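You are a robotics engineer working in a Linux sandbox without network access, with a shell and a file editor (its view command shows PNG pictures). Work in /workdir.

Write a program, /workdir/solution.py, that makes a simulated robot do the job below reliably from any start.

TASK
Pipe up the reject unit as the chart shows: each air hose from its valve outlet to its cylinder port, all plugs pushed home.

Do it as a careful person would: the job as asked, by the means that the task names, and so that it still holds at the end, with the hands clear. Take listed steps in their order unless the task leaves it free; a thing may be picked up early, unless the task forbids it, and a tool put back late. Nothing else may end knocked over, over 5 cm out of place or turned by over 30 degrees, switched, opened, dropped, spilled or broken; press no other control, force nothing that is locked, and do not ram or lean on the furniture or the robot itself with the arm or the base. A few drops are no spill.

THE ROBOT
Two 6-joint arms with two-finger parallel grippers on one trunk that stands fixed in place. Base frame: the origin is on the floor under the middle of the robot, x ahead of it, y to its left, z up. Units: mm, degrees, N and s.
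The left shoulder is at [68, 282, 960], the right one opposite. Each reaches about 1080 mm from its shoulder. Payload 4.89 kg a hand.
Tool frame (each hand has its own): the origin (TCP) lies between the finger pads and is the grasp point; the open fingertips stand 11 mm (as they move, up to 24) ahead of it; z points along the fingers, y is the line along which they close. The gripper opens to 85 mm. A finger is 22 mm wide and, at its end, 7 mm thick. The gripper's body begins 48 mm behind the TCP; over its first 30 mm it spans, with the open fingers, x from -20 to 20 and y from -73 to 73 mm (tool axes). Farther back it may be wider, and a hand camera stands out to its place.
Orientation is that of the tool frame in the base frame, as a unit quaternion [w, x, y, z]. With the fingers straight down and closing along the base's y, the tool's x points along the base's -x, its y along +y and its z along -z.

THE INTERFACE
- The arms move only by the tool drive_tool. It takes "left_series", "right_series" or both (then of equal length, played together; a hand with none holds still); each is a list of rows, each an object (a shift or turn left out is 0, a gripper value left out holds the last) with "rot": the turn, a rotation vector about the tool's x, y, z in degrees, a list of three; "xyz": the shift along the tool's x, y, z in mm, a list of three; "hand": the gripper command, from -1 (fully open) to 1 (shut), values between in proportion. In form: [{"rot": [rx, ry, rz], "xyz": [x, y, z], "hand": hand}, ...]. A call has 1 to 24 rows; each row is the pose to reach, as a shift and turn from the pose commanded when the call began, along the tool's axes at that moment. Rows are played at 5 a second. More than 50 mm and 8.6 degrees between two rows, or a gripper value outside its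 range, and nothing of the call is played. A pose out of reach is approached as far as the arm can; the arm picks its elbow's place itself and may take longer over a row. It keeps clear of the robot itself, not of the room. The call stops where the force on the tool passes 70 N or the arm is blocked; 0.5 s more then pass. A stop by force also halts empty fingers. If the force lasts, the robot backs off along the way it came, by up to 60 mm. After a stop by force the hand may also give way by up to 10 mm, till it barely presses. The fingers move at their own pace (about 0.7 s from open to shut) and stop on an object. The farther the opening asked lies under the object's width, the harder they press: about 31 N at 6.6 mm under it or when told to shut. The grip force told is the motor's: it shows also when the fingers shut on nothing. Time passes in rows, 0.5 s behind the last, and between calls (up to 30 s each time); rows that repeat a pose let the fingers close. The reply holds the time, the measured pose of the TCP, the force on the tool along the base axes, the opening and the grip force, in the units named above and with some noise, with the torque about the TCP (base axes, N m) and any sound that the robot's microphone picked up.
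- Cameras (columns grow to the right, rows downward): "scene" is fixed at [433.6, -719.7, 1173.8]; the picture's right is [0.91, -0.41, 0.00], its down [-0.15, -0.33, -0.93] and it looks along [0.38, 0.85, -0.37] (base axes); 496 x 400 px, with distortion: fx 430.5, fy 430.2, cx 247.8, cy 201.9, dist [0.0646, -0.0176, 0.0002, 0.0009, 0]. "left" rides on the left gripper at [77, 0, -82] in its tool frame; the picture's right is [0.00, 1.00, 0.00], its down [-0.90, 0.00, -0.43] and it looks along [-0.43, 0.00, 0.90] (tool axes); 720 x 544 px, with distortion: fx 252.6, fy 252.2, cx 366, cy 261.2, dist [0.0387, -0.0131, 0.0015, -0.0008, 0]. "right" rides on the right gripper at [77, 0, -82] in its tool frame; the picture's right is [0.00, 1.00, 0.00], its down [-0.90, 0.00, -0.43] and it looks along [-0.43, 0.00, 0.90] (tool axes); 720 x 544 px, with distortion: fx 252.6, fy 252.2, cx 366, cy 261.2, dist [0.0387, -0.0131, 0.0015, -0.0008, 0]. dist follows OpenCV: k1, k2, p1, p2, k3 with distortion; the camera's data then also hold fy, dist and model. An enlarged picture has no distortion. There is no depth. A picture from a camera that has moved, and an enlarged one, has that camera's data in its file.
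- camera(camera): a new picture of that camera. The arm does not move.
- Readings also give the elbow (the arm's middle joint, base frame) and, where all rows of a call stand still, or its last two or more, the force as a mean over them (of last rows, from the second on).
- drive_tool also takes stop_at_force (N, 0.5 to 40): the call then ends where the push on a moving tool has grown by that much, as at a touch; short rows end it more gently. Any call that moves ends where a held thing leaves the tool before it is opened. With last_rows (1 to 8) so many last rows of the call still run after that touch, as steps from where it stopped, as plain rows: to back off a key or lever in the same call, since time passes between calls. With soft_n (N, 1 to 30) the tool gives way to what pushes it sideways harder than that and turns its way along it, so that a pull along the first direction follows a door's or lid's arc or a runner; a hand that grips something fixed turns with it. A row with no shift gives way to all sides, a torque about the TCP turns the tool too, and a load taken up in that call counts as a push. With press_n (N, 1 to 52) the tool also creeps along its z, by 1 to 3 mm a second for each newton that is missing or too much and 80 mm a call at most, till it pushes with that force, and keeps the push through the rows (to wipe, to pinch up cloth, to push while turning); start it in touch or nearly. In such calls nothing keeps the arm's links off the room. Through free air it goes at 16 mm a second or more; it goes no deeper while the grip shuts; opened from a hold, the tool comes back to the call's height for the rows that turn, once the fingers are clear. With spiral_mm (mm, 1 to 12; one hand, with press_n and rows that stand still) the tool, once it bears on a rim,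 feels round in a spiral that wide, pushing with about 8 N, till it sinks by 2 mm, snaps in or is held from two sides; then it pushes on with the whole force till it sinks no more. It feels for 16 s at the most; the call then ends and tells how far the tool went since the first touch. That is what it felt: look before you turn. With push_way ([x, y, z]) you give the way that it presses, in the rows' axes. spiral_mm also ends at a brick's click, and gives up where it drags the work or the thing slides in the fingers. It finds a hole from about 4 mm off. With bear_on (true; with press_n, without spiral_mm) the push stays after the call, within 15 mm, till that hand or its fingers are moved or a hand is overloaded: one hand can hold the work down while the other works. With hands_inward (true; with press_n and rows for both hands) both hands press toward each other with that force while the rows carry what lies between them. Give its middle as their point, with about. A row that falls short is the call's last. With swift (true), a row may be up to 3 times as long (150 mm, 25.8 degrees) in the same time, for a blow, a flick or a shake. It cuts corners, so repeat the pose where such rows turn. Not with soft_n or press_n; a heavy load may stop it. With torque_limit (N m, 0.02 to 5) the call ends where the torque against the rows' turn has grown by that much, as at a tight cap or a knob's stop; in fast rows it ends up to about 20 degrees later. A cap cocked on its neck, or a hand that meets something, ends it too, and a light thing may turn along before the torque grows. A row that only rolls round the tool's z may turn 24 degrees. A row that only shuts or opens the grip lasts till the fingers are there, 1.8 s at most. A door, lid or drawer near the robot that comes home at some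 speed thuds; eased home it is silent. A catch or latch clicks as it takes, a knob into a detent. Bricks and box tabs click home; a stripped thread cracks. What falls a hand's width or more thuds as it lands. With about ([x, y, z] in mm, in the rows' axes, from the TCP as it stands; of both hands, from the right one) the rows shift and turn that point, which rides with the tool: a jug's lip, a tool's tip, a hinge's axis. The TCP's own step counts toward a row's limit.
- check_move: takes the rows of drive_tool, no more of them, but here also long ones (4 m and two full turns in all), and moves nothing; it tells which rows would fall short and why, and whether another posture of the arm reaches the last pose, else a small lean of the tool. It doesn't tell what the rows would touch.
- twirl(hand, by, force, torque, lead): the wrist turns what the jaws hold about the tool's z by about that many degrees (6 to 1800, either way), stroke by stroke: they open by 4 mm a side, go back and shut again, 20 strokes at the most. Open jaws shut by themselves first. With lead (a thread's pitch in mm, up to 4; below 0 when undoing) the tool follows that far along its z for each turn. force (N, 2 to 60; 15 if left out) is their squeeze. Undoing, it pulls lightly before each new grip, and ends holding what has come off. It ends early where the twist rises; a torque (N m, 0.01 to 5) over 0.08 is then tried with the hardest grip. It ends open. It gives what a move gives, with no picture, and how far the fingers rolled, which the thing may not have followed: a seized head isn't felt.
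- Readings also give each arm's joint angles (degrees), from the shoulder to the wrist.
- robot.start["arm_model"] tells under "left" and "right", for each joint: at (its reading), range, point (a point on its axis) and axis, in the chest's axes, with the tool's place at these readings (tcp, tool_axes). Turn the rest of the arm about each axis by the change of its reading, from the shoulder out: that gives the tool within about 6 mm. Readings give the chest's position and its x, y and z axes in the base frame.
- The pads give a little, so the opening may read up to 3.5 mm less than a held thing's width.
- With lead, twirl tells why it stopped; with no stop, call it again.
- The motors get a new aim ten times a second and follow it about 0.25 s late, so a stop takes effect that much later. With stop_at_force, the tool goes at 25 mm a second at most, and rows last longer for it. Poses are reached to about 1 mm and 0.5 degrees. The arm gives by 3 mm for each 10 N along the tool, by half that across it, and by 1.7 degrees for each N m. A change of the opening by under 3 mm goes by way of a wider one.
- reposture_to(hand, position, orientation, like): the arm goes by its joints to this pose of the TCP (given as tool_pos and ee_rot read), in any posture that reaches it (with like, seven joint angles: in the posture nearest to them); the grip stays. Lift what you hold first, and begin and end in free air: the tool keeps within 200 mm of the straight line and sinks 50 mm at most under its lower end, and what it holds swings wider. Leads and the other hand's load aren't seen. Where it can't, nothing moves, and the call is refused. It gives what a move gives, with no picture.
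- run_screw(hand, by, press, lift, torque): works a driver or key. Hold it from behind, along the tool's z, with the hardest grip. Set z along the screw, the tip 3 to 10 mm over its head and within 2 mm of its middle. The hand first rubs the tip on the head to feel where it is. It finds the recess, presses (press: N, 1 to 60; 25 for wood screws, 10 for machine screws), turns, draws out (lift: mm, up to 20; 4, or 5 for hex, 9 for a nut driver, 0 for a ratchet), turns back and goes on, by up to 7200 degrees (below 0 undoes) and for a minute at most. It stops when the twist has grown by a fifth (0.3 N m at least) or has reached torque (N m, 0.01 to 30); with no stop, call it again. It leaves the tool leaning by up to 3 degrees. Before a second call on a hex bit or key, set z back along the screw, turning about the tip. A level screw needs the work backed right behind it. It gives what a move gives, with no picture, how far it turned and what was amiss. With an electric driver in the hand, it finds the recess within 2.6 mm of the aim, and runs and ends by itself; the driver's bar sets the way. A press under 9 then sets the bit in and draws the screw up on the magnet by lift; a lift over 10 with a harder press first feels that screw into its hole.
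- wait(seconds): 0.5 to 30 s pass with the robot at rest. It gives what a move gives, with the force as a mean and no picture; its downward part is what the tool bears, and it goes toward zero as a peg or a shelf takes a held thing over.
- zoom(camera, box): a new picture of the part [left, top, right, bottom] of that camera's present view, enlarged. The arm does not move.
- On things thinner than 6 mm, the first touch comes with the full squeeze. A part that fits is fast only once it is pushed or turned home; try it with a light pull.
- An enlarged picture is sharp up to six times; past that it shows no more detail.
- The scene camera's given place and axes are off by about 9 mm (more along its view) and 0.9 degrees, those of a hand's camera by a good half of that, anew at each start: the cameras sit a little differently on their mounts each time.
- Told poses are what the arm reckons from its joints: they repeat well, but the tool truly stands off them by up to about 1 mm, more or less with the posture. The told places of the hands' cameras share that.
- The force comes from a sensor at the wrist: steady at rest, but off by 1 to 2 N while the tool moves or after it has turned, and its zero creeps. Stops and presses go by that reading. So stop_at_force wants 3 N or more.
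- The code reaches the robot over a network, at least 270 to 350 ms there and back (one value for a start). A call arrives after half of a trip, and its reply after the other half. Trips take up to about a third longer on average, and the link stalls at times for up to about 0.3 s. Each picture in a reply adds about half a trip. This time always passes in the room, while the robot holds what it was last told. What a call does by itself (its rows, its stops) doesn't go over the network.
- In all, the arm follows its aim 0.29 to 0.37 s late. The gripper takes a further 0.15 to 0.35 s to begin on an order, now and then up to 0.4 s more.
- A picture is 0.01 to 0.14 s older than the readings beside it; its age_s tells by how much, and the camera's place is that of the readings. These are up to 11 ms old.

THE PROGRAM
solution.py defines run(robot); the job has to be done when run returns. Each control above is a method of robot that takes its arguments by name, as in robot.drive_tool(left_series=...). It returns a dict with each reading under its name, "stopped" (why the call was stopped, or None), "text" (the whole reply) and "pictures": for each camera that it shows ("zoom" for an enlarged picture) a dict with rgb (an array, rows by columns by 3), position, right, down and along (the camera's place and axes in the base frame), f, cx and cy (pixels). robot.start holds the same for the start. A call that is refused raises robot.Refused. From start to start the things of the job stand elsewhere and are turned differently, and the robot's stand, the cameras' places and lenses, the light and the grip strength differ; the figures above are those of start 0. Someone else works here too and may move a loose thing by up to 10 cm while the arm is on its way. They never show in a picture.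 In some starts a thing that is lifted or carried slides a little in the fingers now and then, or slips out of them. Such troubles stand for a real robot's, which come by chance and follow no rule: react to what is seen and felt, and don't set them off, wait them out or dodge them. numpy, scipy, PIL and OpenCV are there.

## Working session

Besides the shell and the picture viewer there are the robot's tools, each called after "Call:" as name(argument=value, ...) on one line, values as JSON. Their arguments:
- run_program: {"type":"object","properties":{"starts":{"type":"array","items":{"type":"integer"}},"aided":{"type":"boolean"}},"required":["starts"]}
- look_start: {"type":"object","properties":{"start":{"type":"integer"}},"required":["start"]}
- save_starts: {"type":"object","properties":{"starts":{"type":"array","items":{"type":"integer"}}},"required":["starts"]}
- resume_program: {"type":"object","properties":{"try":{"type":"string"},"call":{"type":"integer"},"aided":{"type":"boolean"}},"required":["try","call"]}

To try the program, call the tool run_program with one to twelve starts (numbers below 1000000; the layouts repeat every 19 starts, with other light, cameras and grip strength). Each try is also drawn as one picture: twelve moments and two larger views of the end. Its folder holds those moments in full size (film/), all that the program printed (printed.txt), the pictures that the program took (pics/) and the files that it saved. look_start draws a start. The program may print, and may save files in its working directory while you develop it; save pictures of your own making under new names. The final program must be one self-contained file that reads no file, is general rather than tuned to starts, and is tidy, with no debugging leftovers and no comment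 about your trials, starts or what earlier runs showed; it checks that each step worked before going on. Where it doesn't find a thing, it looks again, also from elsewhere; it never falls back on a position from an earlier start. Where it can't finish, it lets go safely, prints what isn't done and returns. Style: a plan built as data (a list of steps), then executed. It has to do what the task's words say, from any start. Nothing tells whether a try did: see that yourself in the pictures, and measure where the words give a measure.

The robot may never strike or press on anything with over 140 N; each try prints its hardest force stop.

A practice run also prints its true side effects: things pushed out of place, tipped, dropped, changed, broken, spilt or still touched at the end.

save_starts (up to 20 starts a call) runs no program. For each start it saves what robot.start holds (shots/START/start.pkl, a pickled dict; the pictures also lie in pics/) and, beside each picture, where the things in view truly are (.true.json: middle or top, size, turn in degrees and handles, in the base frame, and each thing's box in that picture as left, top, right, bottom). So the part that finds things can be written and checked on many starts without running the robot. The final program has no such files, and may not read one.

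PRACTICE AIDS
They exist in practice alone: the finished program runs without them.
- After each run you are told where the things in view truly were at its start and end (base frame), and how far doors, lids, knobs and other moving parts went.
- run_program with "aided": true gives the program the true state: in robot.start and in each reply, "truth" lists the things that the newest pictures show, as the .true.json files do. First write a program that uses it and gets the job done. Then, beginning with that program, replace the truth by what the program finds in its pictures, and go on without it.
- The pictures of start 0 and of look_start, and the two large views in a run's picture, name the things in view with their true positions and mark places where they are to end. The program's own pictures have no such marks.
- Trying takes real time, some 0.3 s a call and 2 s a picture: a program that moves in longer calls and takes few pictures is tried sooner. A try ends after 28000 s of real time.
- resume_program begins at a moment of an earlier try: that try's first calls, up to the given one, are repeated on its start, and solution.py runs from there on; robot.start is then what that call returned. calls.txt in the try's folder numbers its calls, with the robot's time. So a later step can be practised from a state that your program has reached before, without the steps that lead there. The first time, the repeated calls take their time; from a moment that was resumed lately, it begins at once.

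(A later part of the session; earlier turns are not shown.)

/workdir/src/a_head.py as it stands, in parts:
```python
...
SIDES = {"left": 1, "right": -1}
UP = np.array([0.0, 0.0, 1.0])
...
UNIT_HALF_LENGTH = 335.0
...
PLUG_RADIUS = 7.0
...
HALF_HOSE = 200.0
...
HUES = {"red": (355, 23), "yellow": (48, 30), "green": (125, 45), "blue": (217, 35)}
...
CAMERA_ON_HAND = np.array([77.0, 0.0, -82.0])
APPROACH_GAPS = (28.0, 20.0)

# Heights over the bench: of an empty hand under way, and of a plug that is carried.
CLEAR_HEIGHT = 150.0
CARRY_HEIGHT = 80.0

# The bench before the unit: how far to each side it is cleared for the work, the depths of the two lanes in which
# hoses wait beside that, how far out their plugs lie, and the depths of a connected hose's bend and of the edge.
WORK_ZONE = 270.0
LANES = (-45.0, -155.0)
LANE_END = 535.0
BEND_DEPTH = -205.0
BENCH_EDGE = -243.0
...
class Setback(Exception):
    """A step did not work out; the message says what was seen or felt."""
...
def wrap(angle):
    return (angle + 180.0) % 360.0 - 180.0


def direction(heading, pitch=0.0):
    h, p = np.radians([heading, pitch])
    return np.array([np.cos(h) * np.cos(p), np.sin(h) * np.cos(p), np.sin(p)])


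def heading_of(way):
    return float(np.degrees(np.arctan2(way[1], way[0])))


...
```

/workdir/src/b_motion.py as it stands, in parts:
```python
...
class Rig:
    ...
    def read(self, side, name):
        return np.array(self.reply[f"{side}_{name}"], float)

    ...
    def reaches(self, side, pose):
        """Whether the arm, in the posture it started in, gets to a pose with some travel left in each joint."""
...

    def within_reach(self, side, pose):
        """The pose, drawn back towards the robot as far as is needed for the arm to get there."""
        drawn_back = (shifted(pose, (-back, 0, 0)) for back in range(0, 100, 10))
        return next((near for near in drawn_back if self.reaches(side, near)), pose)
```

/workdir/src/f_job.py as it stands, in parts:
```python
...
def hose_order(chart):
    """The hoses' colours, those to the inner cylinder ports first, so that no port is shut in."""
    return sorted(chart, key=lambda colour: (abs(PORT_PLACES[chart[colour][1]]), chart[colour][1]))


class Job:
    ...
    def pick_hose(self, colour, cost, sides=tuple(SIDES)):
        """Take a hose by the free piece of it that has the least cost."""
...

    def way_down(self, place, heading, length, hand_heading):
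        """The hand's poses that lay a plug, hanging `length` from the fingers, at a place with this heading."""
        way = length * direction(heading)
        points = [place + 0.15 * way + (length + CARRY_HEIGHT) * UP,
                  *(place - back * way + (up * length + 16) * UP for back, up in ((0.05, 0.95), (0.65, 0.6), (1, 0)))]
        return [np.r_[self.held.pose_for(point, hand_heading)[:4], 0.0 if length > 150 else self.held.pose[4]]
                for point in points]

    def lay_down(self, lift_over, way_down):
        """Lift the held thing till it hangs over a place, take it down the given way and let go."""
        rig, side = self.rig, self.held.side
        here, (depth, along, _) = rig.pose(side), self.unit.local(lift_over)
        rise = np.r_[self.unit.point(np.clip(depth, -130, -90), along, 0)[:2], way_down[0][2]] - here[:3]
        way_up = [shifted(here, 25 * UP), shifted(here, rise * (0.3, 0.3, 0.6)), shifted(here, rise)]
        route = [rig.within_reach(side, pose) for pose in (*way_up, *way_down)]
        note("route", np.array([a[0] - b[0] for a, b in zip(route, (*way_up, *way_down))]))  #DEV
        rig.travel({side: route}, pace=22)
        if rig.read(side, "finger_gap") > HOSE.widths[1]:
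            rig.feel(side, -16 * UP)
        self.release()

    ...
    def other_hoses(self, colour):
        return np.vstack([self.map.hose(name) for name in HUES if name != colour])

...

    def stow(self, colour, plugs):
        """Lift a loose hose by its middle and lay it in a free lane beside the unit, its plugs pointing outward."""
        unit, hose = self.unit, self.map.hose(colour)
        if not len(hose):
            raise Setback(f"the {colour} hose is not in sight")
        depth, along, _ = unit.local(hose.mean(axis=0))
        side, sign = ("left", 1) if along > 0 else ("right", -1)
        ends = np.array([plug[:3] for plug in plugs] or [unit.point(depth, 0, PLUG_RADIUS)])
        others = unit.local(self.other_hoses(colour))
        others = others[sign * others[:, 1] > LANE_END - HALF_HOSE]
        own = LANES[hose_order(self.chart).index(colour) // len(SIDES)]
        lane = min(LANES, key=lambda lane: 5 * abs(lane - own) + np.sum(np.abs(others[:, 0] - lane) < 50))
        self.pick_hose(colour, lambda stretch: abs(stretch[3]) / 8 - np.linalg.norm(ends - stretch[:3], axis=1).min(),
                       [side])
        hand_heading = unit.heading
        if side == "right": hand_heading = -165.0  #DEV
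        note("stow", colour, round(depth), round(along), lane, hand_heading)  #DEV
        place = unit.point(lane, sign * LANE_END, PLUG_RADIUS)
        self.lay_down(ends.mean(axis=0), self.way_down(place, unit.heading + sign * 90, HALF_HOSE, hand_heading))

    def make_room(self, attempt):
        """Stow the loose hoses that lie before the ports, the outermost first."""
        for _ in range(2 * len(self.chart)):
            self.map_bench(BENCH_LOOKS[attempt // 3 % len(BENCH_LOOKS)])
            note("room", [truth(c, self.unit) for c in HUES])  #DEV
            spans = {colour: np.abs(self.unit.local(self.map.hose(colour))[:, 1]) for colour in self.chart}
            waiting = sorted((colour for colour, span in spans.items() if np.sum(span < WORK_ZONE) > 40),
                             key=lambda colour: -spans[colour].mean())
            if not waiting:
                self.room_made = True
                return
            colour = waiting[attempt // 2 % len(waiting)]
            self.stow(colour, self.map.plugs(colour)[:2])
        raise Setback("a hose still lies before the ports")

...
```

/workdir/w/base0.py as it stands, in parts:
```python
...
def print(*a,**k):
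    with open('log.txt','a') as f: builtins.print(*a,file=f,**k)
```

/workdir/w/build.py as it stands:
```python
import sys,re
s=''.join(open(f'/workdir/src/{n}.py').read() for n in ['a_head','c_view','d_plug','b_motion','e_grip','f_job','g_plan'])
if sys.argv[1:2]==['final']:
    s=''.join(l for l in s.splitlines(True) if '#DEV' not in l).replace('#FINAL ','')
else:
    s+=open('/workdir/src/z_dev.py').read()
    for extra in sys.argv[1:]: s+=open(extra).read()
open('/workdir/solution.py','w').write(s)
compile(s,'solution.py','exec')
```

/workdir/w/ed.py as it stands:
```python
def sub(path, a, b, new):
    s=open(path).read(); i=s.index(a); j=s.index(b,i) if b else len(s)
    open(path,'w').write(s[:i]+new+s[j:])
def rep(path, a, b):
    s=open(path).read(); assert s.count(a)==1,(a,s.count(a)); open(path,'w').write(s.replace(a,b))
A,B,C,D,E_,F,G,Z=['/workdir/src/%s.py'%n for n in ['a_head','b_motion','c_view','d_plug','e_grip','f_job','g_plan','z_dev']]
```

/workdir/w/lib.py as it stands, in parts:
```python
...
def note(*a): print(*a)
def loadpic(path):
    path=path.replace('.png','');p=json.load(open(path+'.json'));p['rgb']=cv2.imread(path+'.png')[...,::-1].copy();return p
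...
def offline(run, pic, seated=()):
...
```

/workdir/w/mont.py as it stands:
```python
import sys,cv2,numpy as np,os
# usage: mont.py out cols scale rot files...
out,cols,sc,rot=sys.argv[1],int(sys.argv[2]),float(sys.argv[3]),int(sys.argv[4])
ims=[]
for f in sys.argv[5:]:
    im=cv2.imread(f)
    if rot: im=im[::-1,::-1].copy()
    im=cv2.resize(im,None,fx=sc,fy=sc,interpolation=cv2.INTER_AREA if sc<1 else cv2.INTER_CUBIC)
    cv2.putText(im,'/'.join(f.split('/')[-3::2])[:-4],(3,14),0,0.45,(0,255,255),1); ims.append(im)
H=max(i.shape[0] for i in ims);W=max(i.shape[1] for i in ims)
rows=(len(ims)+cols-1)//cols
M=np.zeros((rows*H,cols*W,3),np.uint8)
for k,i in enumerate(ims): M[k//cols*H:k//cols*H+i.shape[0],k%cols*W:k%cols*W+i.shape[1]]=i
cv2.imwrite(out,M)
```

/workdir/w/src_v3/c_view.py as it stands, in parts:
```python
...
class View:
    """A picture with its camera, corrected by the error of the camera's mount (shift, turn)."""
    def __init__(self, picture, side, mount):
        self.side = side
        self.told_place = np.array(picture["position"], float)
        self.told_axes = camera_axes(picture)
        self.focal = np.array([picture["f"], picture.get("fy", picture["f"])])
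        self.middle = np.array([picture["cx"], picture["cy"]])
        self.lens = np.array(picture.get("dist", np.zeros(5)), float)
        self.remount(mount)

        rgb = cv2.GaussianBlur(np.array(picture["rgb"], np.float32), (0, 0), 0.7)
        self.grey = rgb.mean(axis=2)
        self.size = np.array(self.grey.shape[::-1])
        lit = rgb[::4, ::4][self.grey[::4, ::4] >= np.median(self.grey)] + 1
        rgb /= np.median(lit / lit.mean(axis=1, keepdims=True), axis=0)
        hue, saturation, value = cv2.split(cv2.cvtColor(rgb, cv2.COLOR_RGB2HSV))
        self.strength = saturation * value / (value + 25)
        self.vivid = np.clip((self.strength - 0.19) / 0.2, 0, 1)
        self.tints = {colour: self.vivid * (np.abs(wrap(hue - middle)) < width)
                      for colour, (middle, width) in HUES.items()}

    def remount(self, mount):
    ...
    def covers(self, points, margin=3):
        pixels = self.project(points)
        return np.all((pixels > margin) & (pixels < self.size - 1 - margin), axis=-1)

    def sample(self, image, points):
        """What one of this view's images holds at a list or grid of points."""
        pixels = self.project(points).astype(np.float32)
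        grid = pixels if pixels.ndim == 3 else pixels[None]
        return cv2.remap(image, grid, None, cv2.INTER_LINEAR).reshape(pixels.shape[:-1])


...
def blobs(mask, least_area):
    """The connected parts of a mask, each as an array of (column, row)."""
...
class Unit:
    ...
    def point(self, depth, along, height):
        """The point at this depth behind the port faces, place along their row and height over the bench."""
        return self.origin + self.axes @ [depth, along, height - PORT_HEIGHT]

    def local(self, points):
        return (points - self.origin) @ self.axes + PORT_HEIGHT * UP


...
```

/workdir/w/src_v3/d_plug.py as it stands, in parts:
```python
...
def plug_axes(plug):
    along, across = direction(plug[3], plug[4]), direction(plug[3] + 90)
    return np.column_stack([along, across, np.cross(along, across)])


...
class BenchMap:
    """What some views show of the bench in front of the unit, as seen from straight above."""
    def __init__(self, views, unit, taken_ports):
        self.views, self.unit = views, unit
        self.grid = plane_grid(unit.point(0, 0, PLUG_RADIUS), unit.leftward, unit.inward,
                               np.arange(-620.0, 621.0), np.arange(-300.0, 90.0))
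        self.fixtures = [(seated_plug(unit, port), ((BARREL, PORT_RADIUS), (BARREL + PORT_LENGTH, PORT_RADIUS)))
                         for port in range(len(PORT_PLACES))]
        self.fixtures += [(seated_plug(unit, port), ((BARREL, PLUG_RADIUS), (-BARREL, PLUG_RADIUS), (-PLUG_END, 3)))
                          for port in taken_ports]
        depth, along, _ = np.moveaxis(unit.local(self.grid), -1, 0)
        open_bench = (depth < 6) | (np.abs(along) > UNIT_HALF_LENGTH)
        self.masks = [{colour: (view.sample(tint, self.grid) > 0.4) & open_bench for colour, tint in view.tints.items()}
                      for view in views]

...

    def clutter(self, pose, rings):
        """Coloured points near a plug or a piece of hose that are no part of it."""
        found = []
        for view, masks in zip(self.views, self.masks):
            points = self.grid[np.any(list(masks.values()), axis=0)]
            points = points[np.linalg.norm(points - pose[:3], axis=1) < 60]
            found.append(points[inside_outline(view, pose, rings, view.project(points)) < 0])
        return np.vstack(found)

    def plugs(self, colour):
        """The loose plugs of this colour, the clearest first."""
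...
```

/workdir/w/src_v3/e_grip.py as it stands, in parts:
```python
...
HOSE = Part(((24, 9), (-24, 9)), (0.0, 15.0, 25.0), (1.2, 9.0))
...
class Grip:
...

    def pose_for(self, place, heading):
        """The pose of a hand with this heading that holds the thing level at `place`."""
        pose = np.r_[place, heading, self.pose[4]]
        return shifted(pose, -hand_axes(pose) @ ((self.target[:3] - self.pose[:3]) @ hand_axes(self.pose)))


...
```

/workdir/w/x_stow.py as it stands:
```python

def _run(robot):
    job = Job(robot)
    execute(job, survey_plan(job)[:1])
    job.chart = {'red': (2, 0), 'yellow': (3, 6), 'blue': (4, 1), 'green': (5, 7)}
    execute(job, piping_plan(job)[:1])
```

View /workdir/w/a.png

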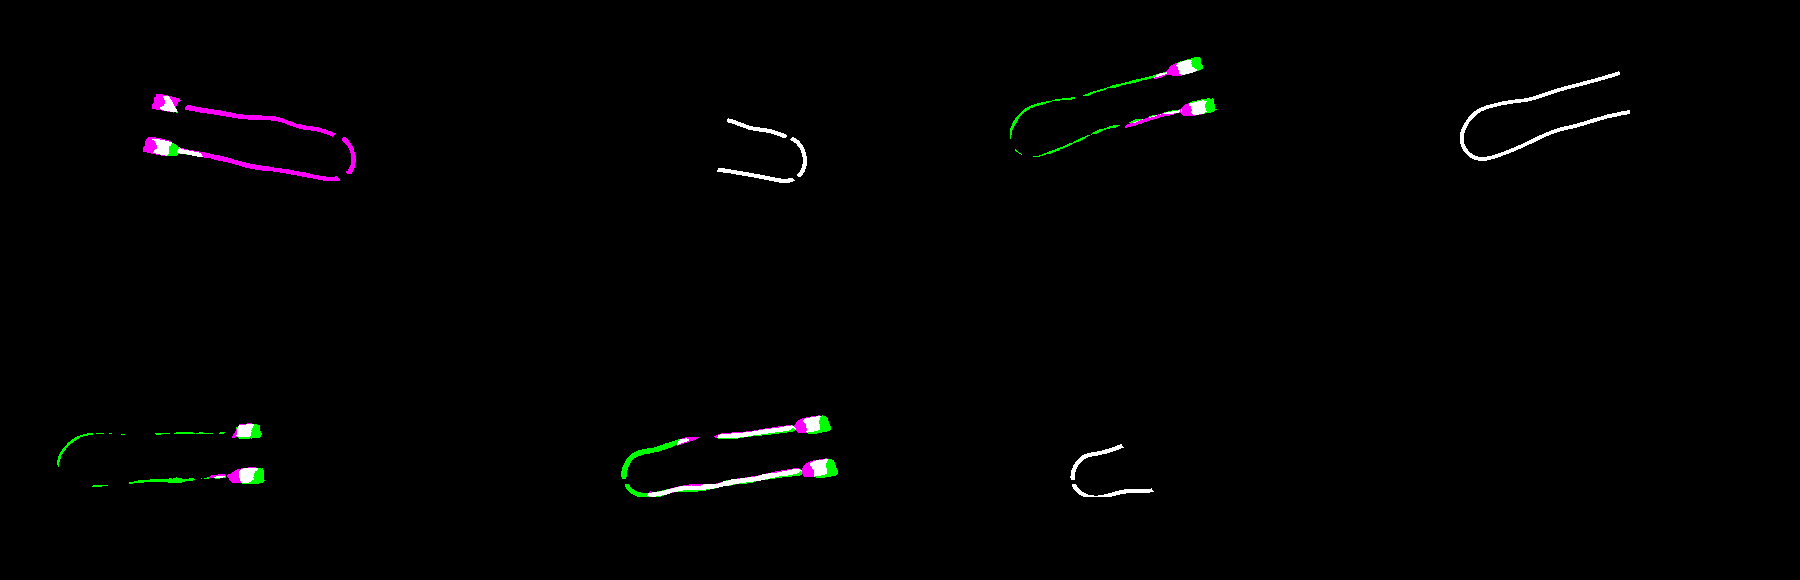

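```bash
cd /workdir; cat > w/t3.py <<'E'
exec(open('/workdir/w/lib.py').read())
ims=[]
for run,pic in (('015_start10',18),('015_start2',18),('015_start7',18),('015_start12',18),('015_start13',18),('015_start1',18),('014_start4',25),('014_start11',25)):
    job=offline(run,pic);m=job.map
    d,s,_=np.moveaxis(job.unit.local(m.grid),-1,0)
    out=[];im=np.zeros(m.grid.shape[:2],np.uint8)
    for v in m.views:
        st=v.sample(v.strength,m.grid);ok=v.covers(m.grid)&(d<0)&(d>-240)
        sel=s*SIDES[v.side]>0;im[sel]=np.clip(st*255/0.4,0,255)[sel]
        far=cv2.dilate((st>0.25).astype(np.uint8),np.ones((31,31)))==0
        out.append(np.percentile(st[ok&far],[50,99,99.9]))
    print(run,*out);ims.append(cv2.resize(im,None,fx=.6,fy=.6,interpolation=cv2.INTER_AREA)[::-1,::-1])
cv2.imwrite('w/a.png',np.vstack([np.hstack(ims[i:i+2]) for i in range(0,len(ims),2)]))
E
python3 w/t3.py
```

```text
015_start10 [0.01 0.03 0.04] [0.01 0.04 0.05]
015_start2 [0.01 0.03 0.03] [0.01 0.03 0.03]
015_start7 [0.01 0.02 0.03] [0.01 0.02 0.03]
015_start12 [0.01 0.03 0.03] [0.01 0.03 0.03]
015_start13 [0.01 0.02 0.03] [0.01 0.03 0.03]
015_start1 [0.01 0.02 0.03] [0.01 0.02 0.04]
014_start4 [0.01 0.02 0.03] [0.01 0.02 0.03]
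014_start11 [0.01 0.02 0.03] [0.01 0.03 0.04]
```

View /workdir/w/a.png

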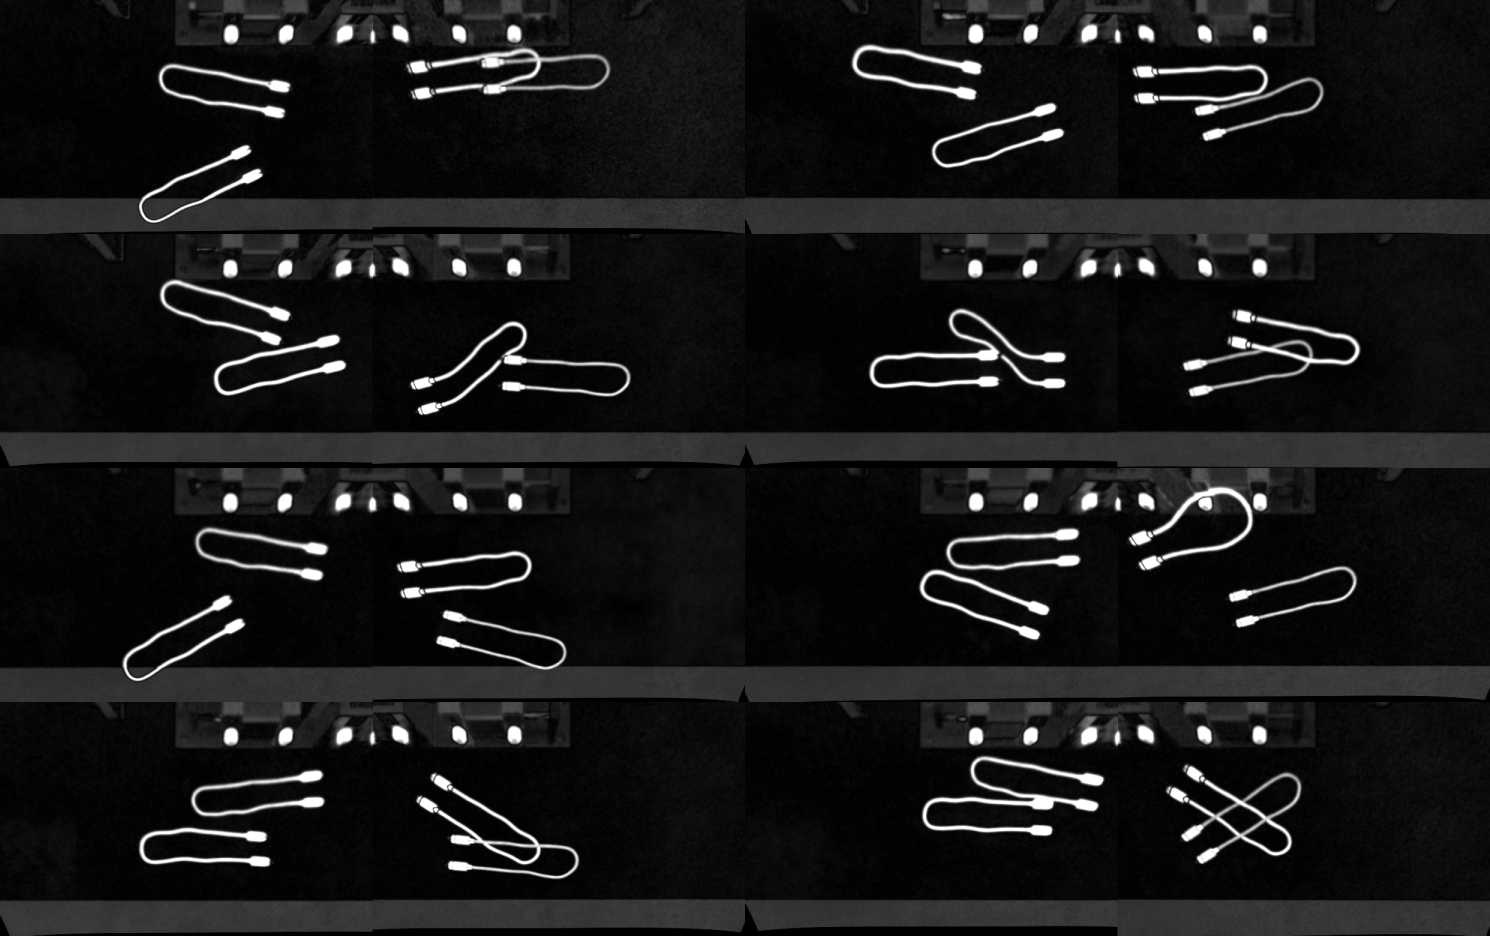

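```bash
cd /workdir; python3 - <<'E'
exec(open('w/ed.py').read())
rep(C,'''        self.tints = {colour: self.vivid * (np.abs(wrap(hue - middle)) < width)
                      for colour, (middle, width) in HUES.items()}
''','''        self.bands = {colour: np.abs(wrap(hue - middle)) < width for colour, (middle, width) in HUES.items()}
        self.tints = {colour: self.vivid * band for colour, band in self.bands.items()}
''')
sub(D,"        open_bench = ","    def clutter",'''        open_bench = np.where(np.abs(along) < UNIT_HALF_LENGTH, depth < 6, (depth > BENCH_EDGE) | (np.abs(along) < 470))
        self.masks = [{colour: self.mask(view, colour) & open_bench for colour in HUES} for view in views]

    def mask(self, view, colour):
        """Where a view shows a colour strongly, or as a faint line."""
        strength = view.sample(view.strength * view.bands[colour], self.grid)
        line = cv2.morphologyEx(strength, cv2.MORPH_TOPHAT, np.ones((15, 15))) > 0.13
        return (strength > 0.27) | (line & (strength > 0.65 * cv2.dilate(strength, np.ones((9, 9)))))

    def hose(self, colour):
        """Points of the bench that a hose covers; specks, such as the brass of other plugs, are left out."""
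        covered = np.any([masks[colour] for masks in self.masks], axis=0)
        joined = blobs(cv2.dilate(covered.astype(np.uint8), np.ones((9, 9))), 0)
        parts = [part[covered[part[:, 1], part[:, 0]]] for part in joined if np.hypot(*np.ptp(part, axis=0)) > 65]
        column, row = np.vstack([np.zeros((0, 2), int), *parts]).T
        return self.grid[row, column]

''')
rep(D,"np.arange(-300.0, 90.0)","np.arange(-300.0, 110.0)")
rep(A,'''LANES = (-45.0, -155.0)
LANE_END = 535.0
''','''LANES = (0.0, -115.0)
LANE_END = 535.0
LANE_HEADING = 80.0
''')
rep(A,'''# The bench before the unit: how far to each side it is cleared for the work, the depths of the two lanes in which
# hoses wait beside that, how far out their plugs lie, and the depths of a connected hose's bend and of the edge.''',
'''# The bench before the unit: how far to each side it is cleared for the work; at which depths, how far out and with
# which heading the plugs lie in the two lanes beside that; the depths of a connected hose's bend and of the edge.''')
sub(F,"    def way_down","    def lay_down",'''    def way_down(self, place, heading, length, hand_heading):
        """The hand's poses that lay a plug, hanging `length` from the fingers, at a place with this heading."""
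        way, hang = length * direction(heading), min(length, HALF_HOSE + 30)
        arc = ((-0.05, 0.97), (0.6, 0.65), (0.9, 0.25), (1, 0))
        points = [place + 0.2 * hang * direction(heading) + (hang + CARRY_HEIGHT) * UP,
                  *(place - back * way + (up * hang + 16) * UP for back, up in arc)]
        return [self.held.pose_for(point, hand_heading, upright=length > 150) for point in points]

''')
rep(E_,'''    def pose_for(self, place, heading):
        """The pose of a hand with this heading that holds the thing level at `place`."""
        pose = np.r_[place, heading, self.pose[4]]
''','''    def pose_for(self, place, heading, upright=False):
        """The pose of a hand with this heading that holds the thing at `place`, level unless the hand is upright."""
        pose = np.r_[place, heading, 0.0 if upright else self.pose[4]]
''')
sub(F,"        others = unit.local(self.other_hoses","    def make_room",'''        others = unit.local(self.other_hoses(colour))
        others = others[sign * others[:, 1] > LANE_END - 150]
        own = LANES[hose_order(self.chart).index(colour) // len(SIDES)]
        lane = min(LANES, key=lambda lane: 4 * abs(lane - own) + np.sum(np.abs(others[:, 0] + 10 - lane) < 50))

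        def short_leg(stretch):
            return np.linalg.norm(ends - stretch[:3], axis=1).min()

        self.pick_hose(colour, lambda stretch: abs(stretch[3]) / 8 - short_leg(stretch), [side])
        target = self.held.target
        long_leg = max(2 * HALF_HOSE - 15 - short_leg(target), HALF_HOSE) if plugs else HALF_HOSE
        across = np.copysign(90, wrap(target[3] - heading_of(ends.mean(axis=0) - target[:3])))
        heading = sign * LANE_HEADING
        note("stow", colour, round(depth), round(along), lane, heading + across, round(long_leg))  #DEV
        self.lay_down(ends.mean(axis=0), self.way_down(unit.point(lane, sign * LANE_END, PLUG_RADIUS), heading,
                                                       long_leg, np.clip(heading + across, -HAND_TURN, HAND_TURN)))

''')
rep(A,"APPROACH_GAPS = (28.0, 20.0)\n","APPROACH_GAPS = (28.0, 20.0)\nHAND_TURN = 165.0\n")
sub(B,"    def within_reach",None,'''    def within_reach(self, side, pose):
        """The pose, drawn back towards the robot and turned back as far as is needed for the arm to get there."""
        easings = sorted(itertools.product(range(0, 100, 12), range(0, 40, 8)), key=sum)
        eased = (pose - (back, 0, 0, np.sign(pose[3]) * unturn, 0) for back, unturn in easings)
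        return next((near for near in eased if self.reaches(side, near)), pose)
''')
E
python3 w/t2.py | grep -A2 '^015\|^ n' | cut -c1-100
cat > w/t4.py <<'E'
exec(open('/workdir/w/lib.py').read())
ims=[]
col={'red':(0,0,255),'yellow':(0,255,255),'green':(0,255,0),'blue':(255,100,0)}
for run,pic in (('015_start10',18),('015_start2',18),('015_start7',99),('015_start12',99),('015_start13',18),('015_start1',18),('014_start4',206),('014_start11',278)):
    t=time.time();job=offline(run,pic);m=job.map
    im=np.zeros(m.grid.shape,np.uint8)
    im[np.any([x for mm in m.masks for x in mm.values()],axis=0)]=110
    for c in HUES:
        p=np.round(job.unit.local(m.hose(c))).astype(int);im[p[:,0]+300,p[:,1]+620]=col[c]
    print(run,[len(m.plugs(c)) for c in HUES],round(time.time()-t,1))
    ims.append(cv2.resize(im,None,fx=.6,fy=.6,interpolation=cv2.INTER_AREA)[::-1,::-1])
cv2.imwrite('w/a.png',np.vstack([np.hstack(ims[i:i+2]) for i in range(0,len(ims),2)]))
E
python3 w/t4.py
```

```text
015_start10 red 2
 n 104
   [-37.29 351.79] -11 195 [-24, -10] 0
   [-46.94 351.44] 14 194 [-24, -6] 0
--
 n 58
   [-37.19 353.42] -7 197 [-21, -8] 0
   [-36.76 353.2 ] -8 196 [-21, -8] 0
--
015_start2 green 2
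 n 116
   [ -59.2  -338.29] 14 194 [4, 4] 3
   [ -68.43 -338.62] -10 191 [4, 4] 3
--
 n 112
   [ -59.37 -337.5 ] 9 193 [5, 5] 3
   [ -53.84 -335.61] 26 193 [5, 5] 3
--
015_start10 green 2
 n 124
   [ -26.7  -391.31] -1 193 [4, 4] 3
   [ -17.52 -389.46] 25 191 [3, 3] 3
--
015_start10 blue 2
 n 122
   [ -19.58 -275.75] -10 193 [-19, -13] 0
   [ -19.66 -275.33] -8 193 [-19, -13] 0
--
 n 46
   [ -18.5  -276.51] -11 194 [-12, -8] 0
   [  -6.36 -275.36] 19 195 [-19, -13] 0
015_start10 [2, 2, 2, 2] 5.8
015_start2 [2, 2, 2, 2] 6.5
015_start7 [0, 2, 2, 2] 3.1
015_start12 [2, 2, 2, 2] 3.8
015_start13 [2, 2, 2, 2] 5.4
015_start1 [2, 2, 2, 2] 5.1
014_start4 [2, 1, 2, 0] 6.5
014_start11 [0, 1, 2, 0] 10.4
```

View /workdir/w/a.png

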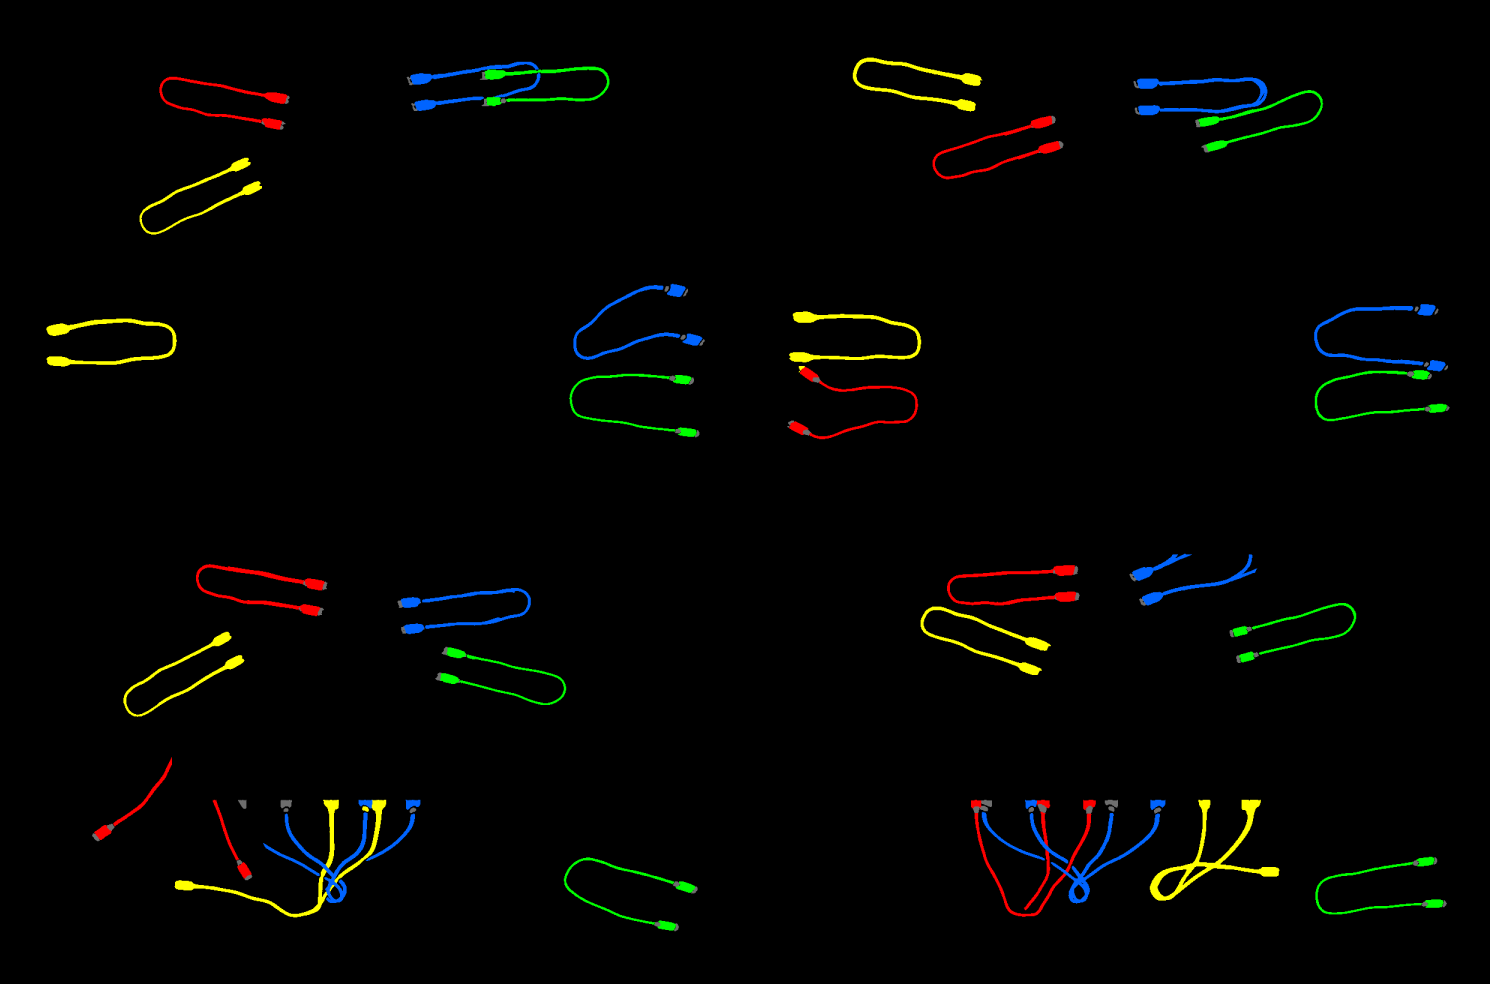

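```bash
cd /workdir; cat > w/t5.py <<'E'
exec(open('/workdir/w/lib.py').read())
job=offline('015_start10',36)
m=BenchMap([View(loadpic(f'/workdir/runs/015_start10/pics/040_zoom.png'),'left',job.rig.mounts['left'])],job.unit,())
s=np.r_[job.unit.point(-37.19,353.42,7),-7,0]
c=m.clutter(s,HOSE.outline);o=((c-s[:3])@plug_axes(s))[:,:2]
o=o[(abs(o[:,0])<12)&(abs(o[:,1])<21)];print(len(o),o.min(0),o.max(0))
E
python3 w/t5.py; python3 w/mont.py w/a.png 2 1 0 runs/015_start10/pics/040_zoom.png runs/015_start10/pics/067_zoom.png
```

```text
107 [-11.58 -20.98] [12.  -9.1]
```

View /workdir/w/a.png

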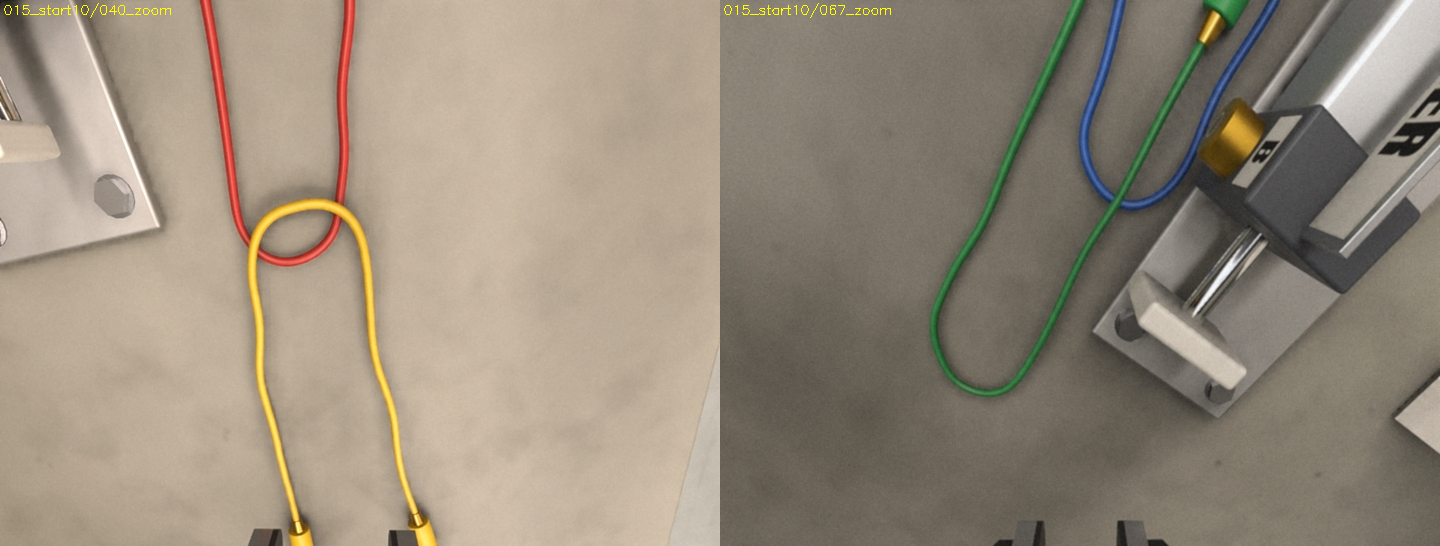

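```bash
cd /workdir; python3 - <<'E'
exec(open('w/ed.py').read())
sub(F,"    def stow","    def make_room",'''    def free_lane(self, colour, sign):
        """Where a hose's plugs are to wait on one side: in its own lane, unless other hoses lie there."""
        own, others = LANES[hose_order(self.chart).index(colour) // len(SIDES)], self.other_hoses(colour)
        options = []
        for lane, end in itertools.product(LANES, LANE_ENDS):
            plug = np.r_[self.unit.point(lane, sign * end, PLUG_RADIUS), self.unit.heading + sign * LANE_HEADING, 0.0]
            ahead, aside, _ = ((others - plug[:3]) @ plug_axes(plug)).T
            in_the_way = np.sum((ahead > -HALF_HOSE - 20) & (np.abs(aside) < 45))
            options.append((in_the_way + 5 * abs(lane - own) + end, plug))
        return min(options, key=lambda option: option[0])[1]

    def stow(self, colour, plugs):
        """Lift a loose hose by its middle and lay it in a lane beside the unit, its plugs pointing outward."""
        hose = self.map.hose(colour)
        if not len(hose):
            raise Setback(f"the {colour} hose is not in sight")
        depth, along, _ = self.unit.local(hose.mean(axis=0))
        side = "left" if along > 0 else "right"
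        lane = self.free_lane(colour, SIDES[side])
        ends = np.array([plug[:3] for plug in plugs] or [self.unit.point(depth, 0, PLUG_RADIUS)])

        def short_leg(stretch):
            return np.linalg.norm(ends - stretch[:3], axis=1).min()

        self.pick_hose(colour, lambda stretch: abs(stretch[3]) / 8 - short_leg(stretch), [side])
        target = self.held.target
        long_leg = max(2 * HALF_HOSE - 15 - short_leg(target), HALF_HOSE) if plugs else HALF_HOSE
        across = np.copysign(90, wrap(target[3] - heading_of(ends.mean(axis=0) - target[:3])))
        hand_heading = np.clip(lane[3] + across, -HAND_TURN, HAND_TURN)
        note("stow", colour, round(depth), round(along), self.unit.local(lane[:3])[:2], round(hand_heading), round(long_leg))  #DEV
        self.lay_down(ends.mean(axis=0), self.way_down(lane[:3], lane[3], long_leg, hand_heading))

''')
rep(A,"LANE_END = 535.0","LANE_ENDS = (535.0, 565.0)")
E
python3 w/build.py w/x_stow.py
```

```text
(no output)
```

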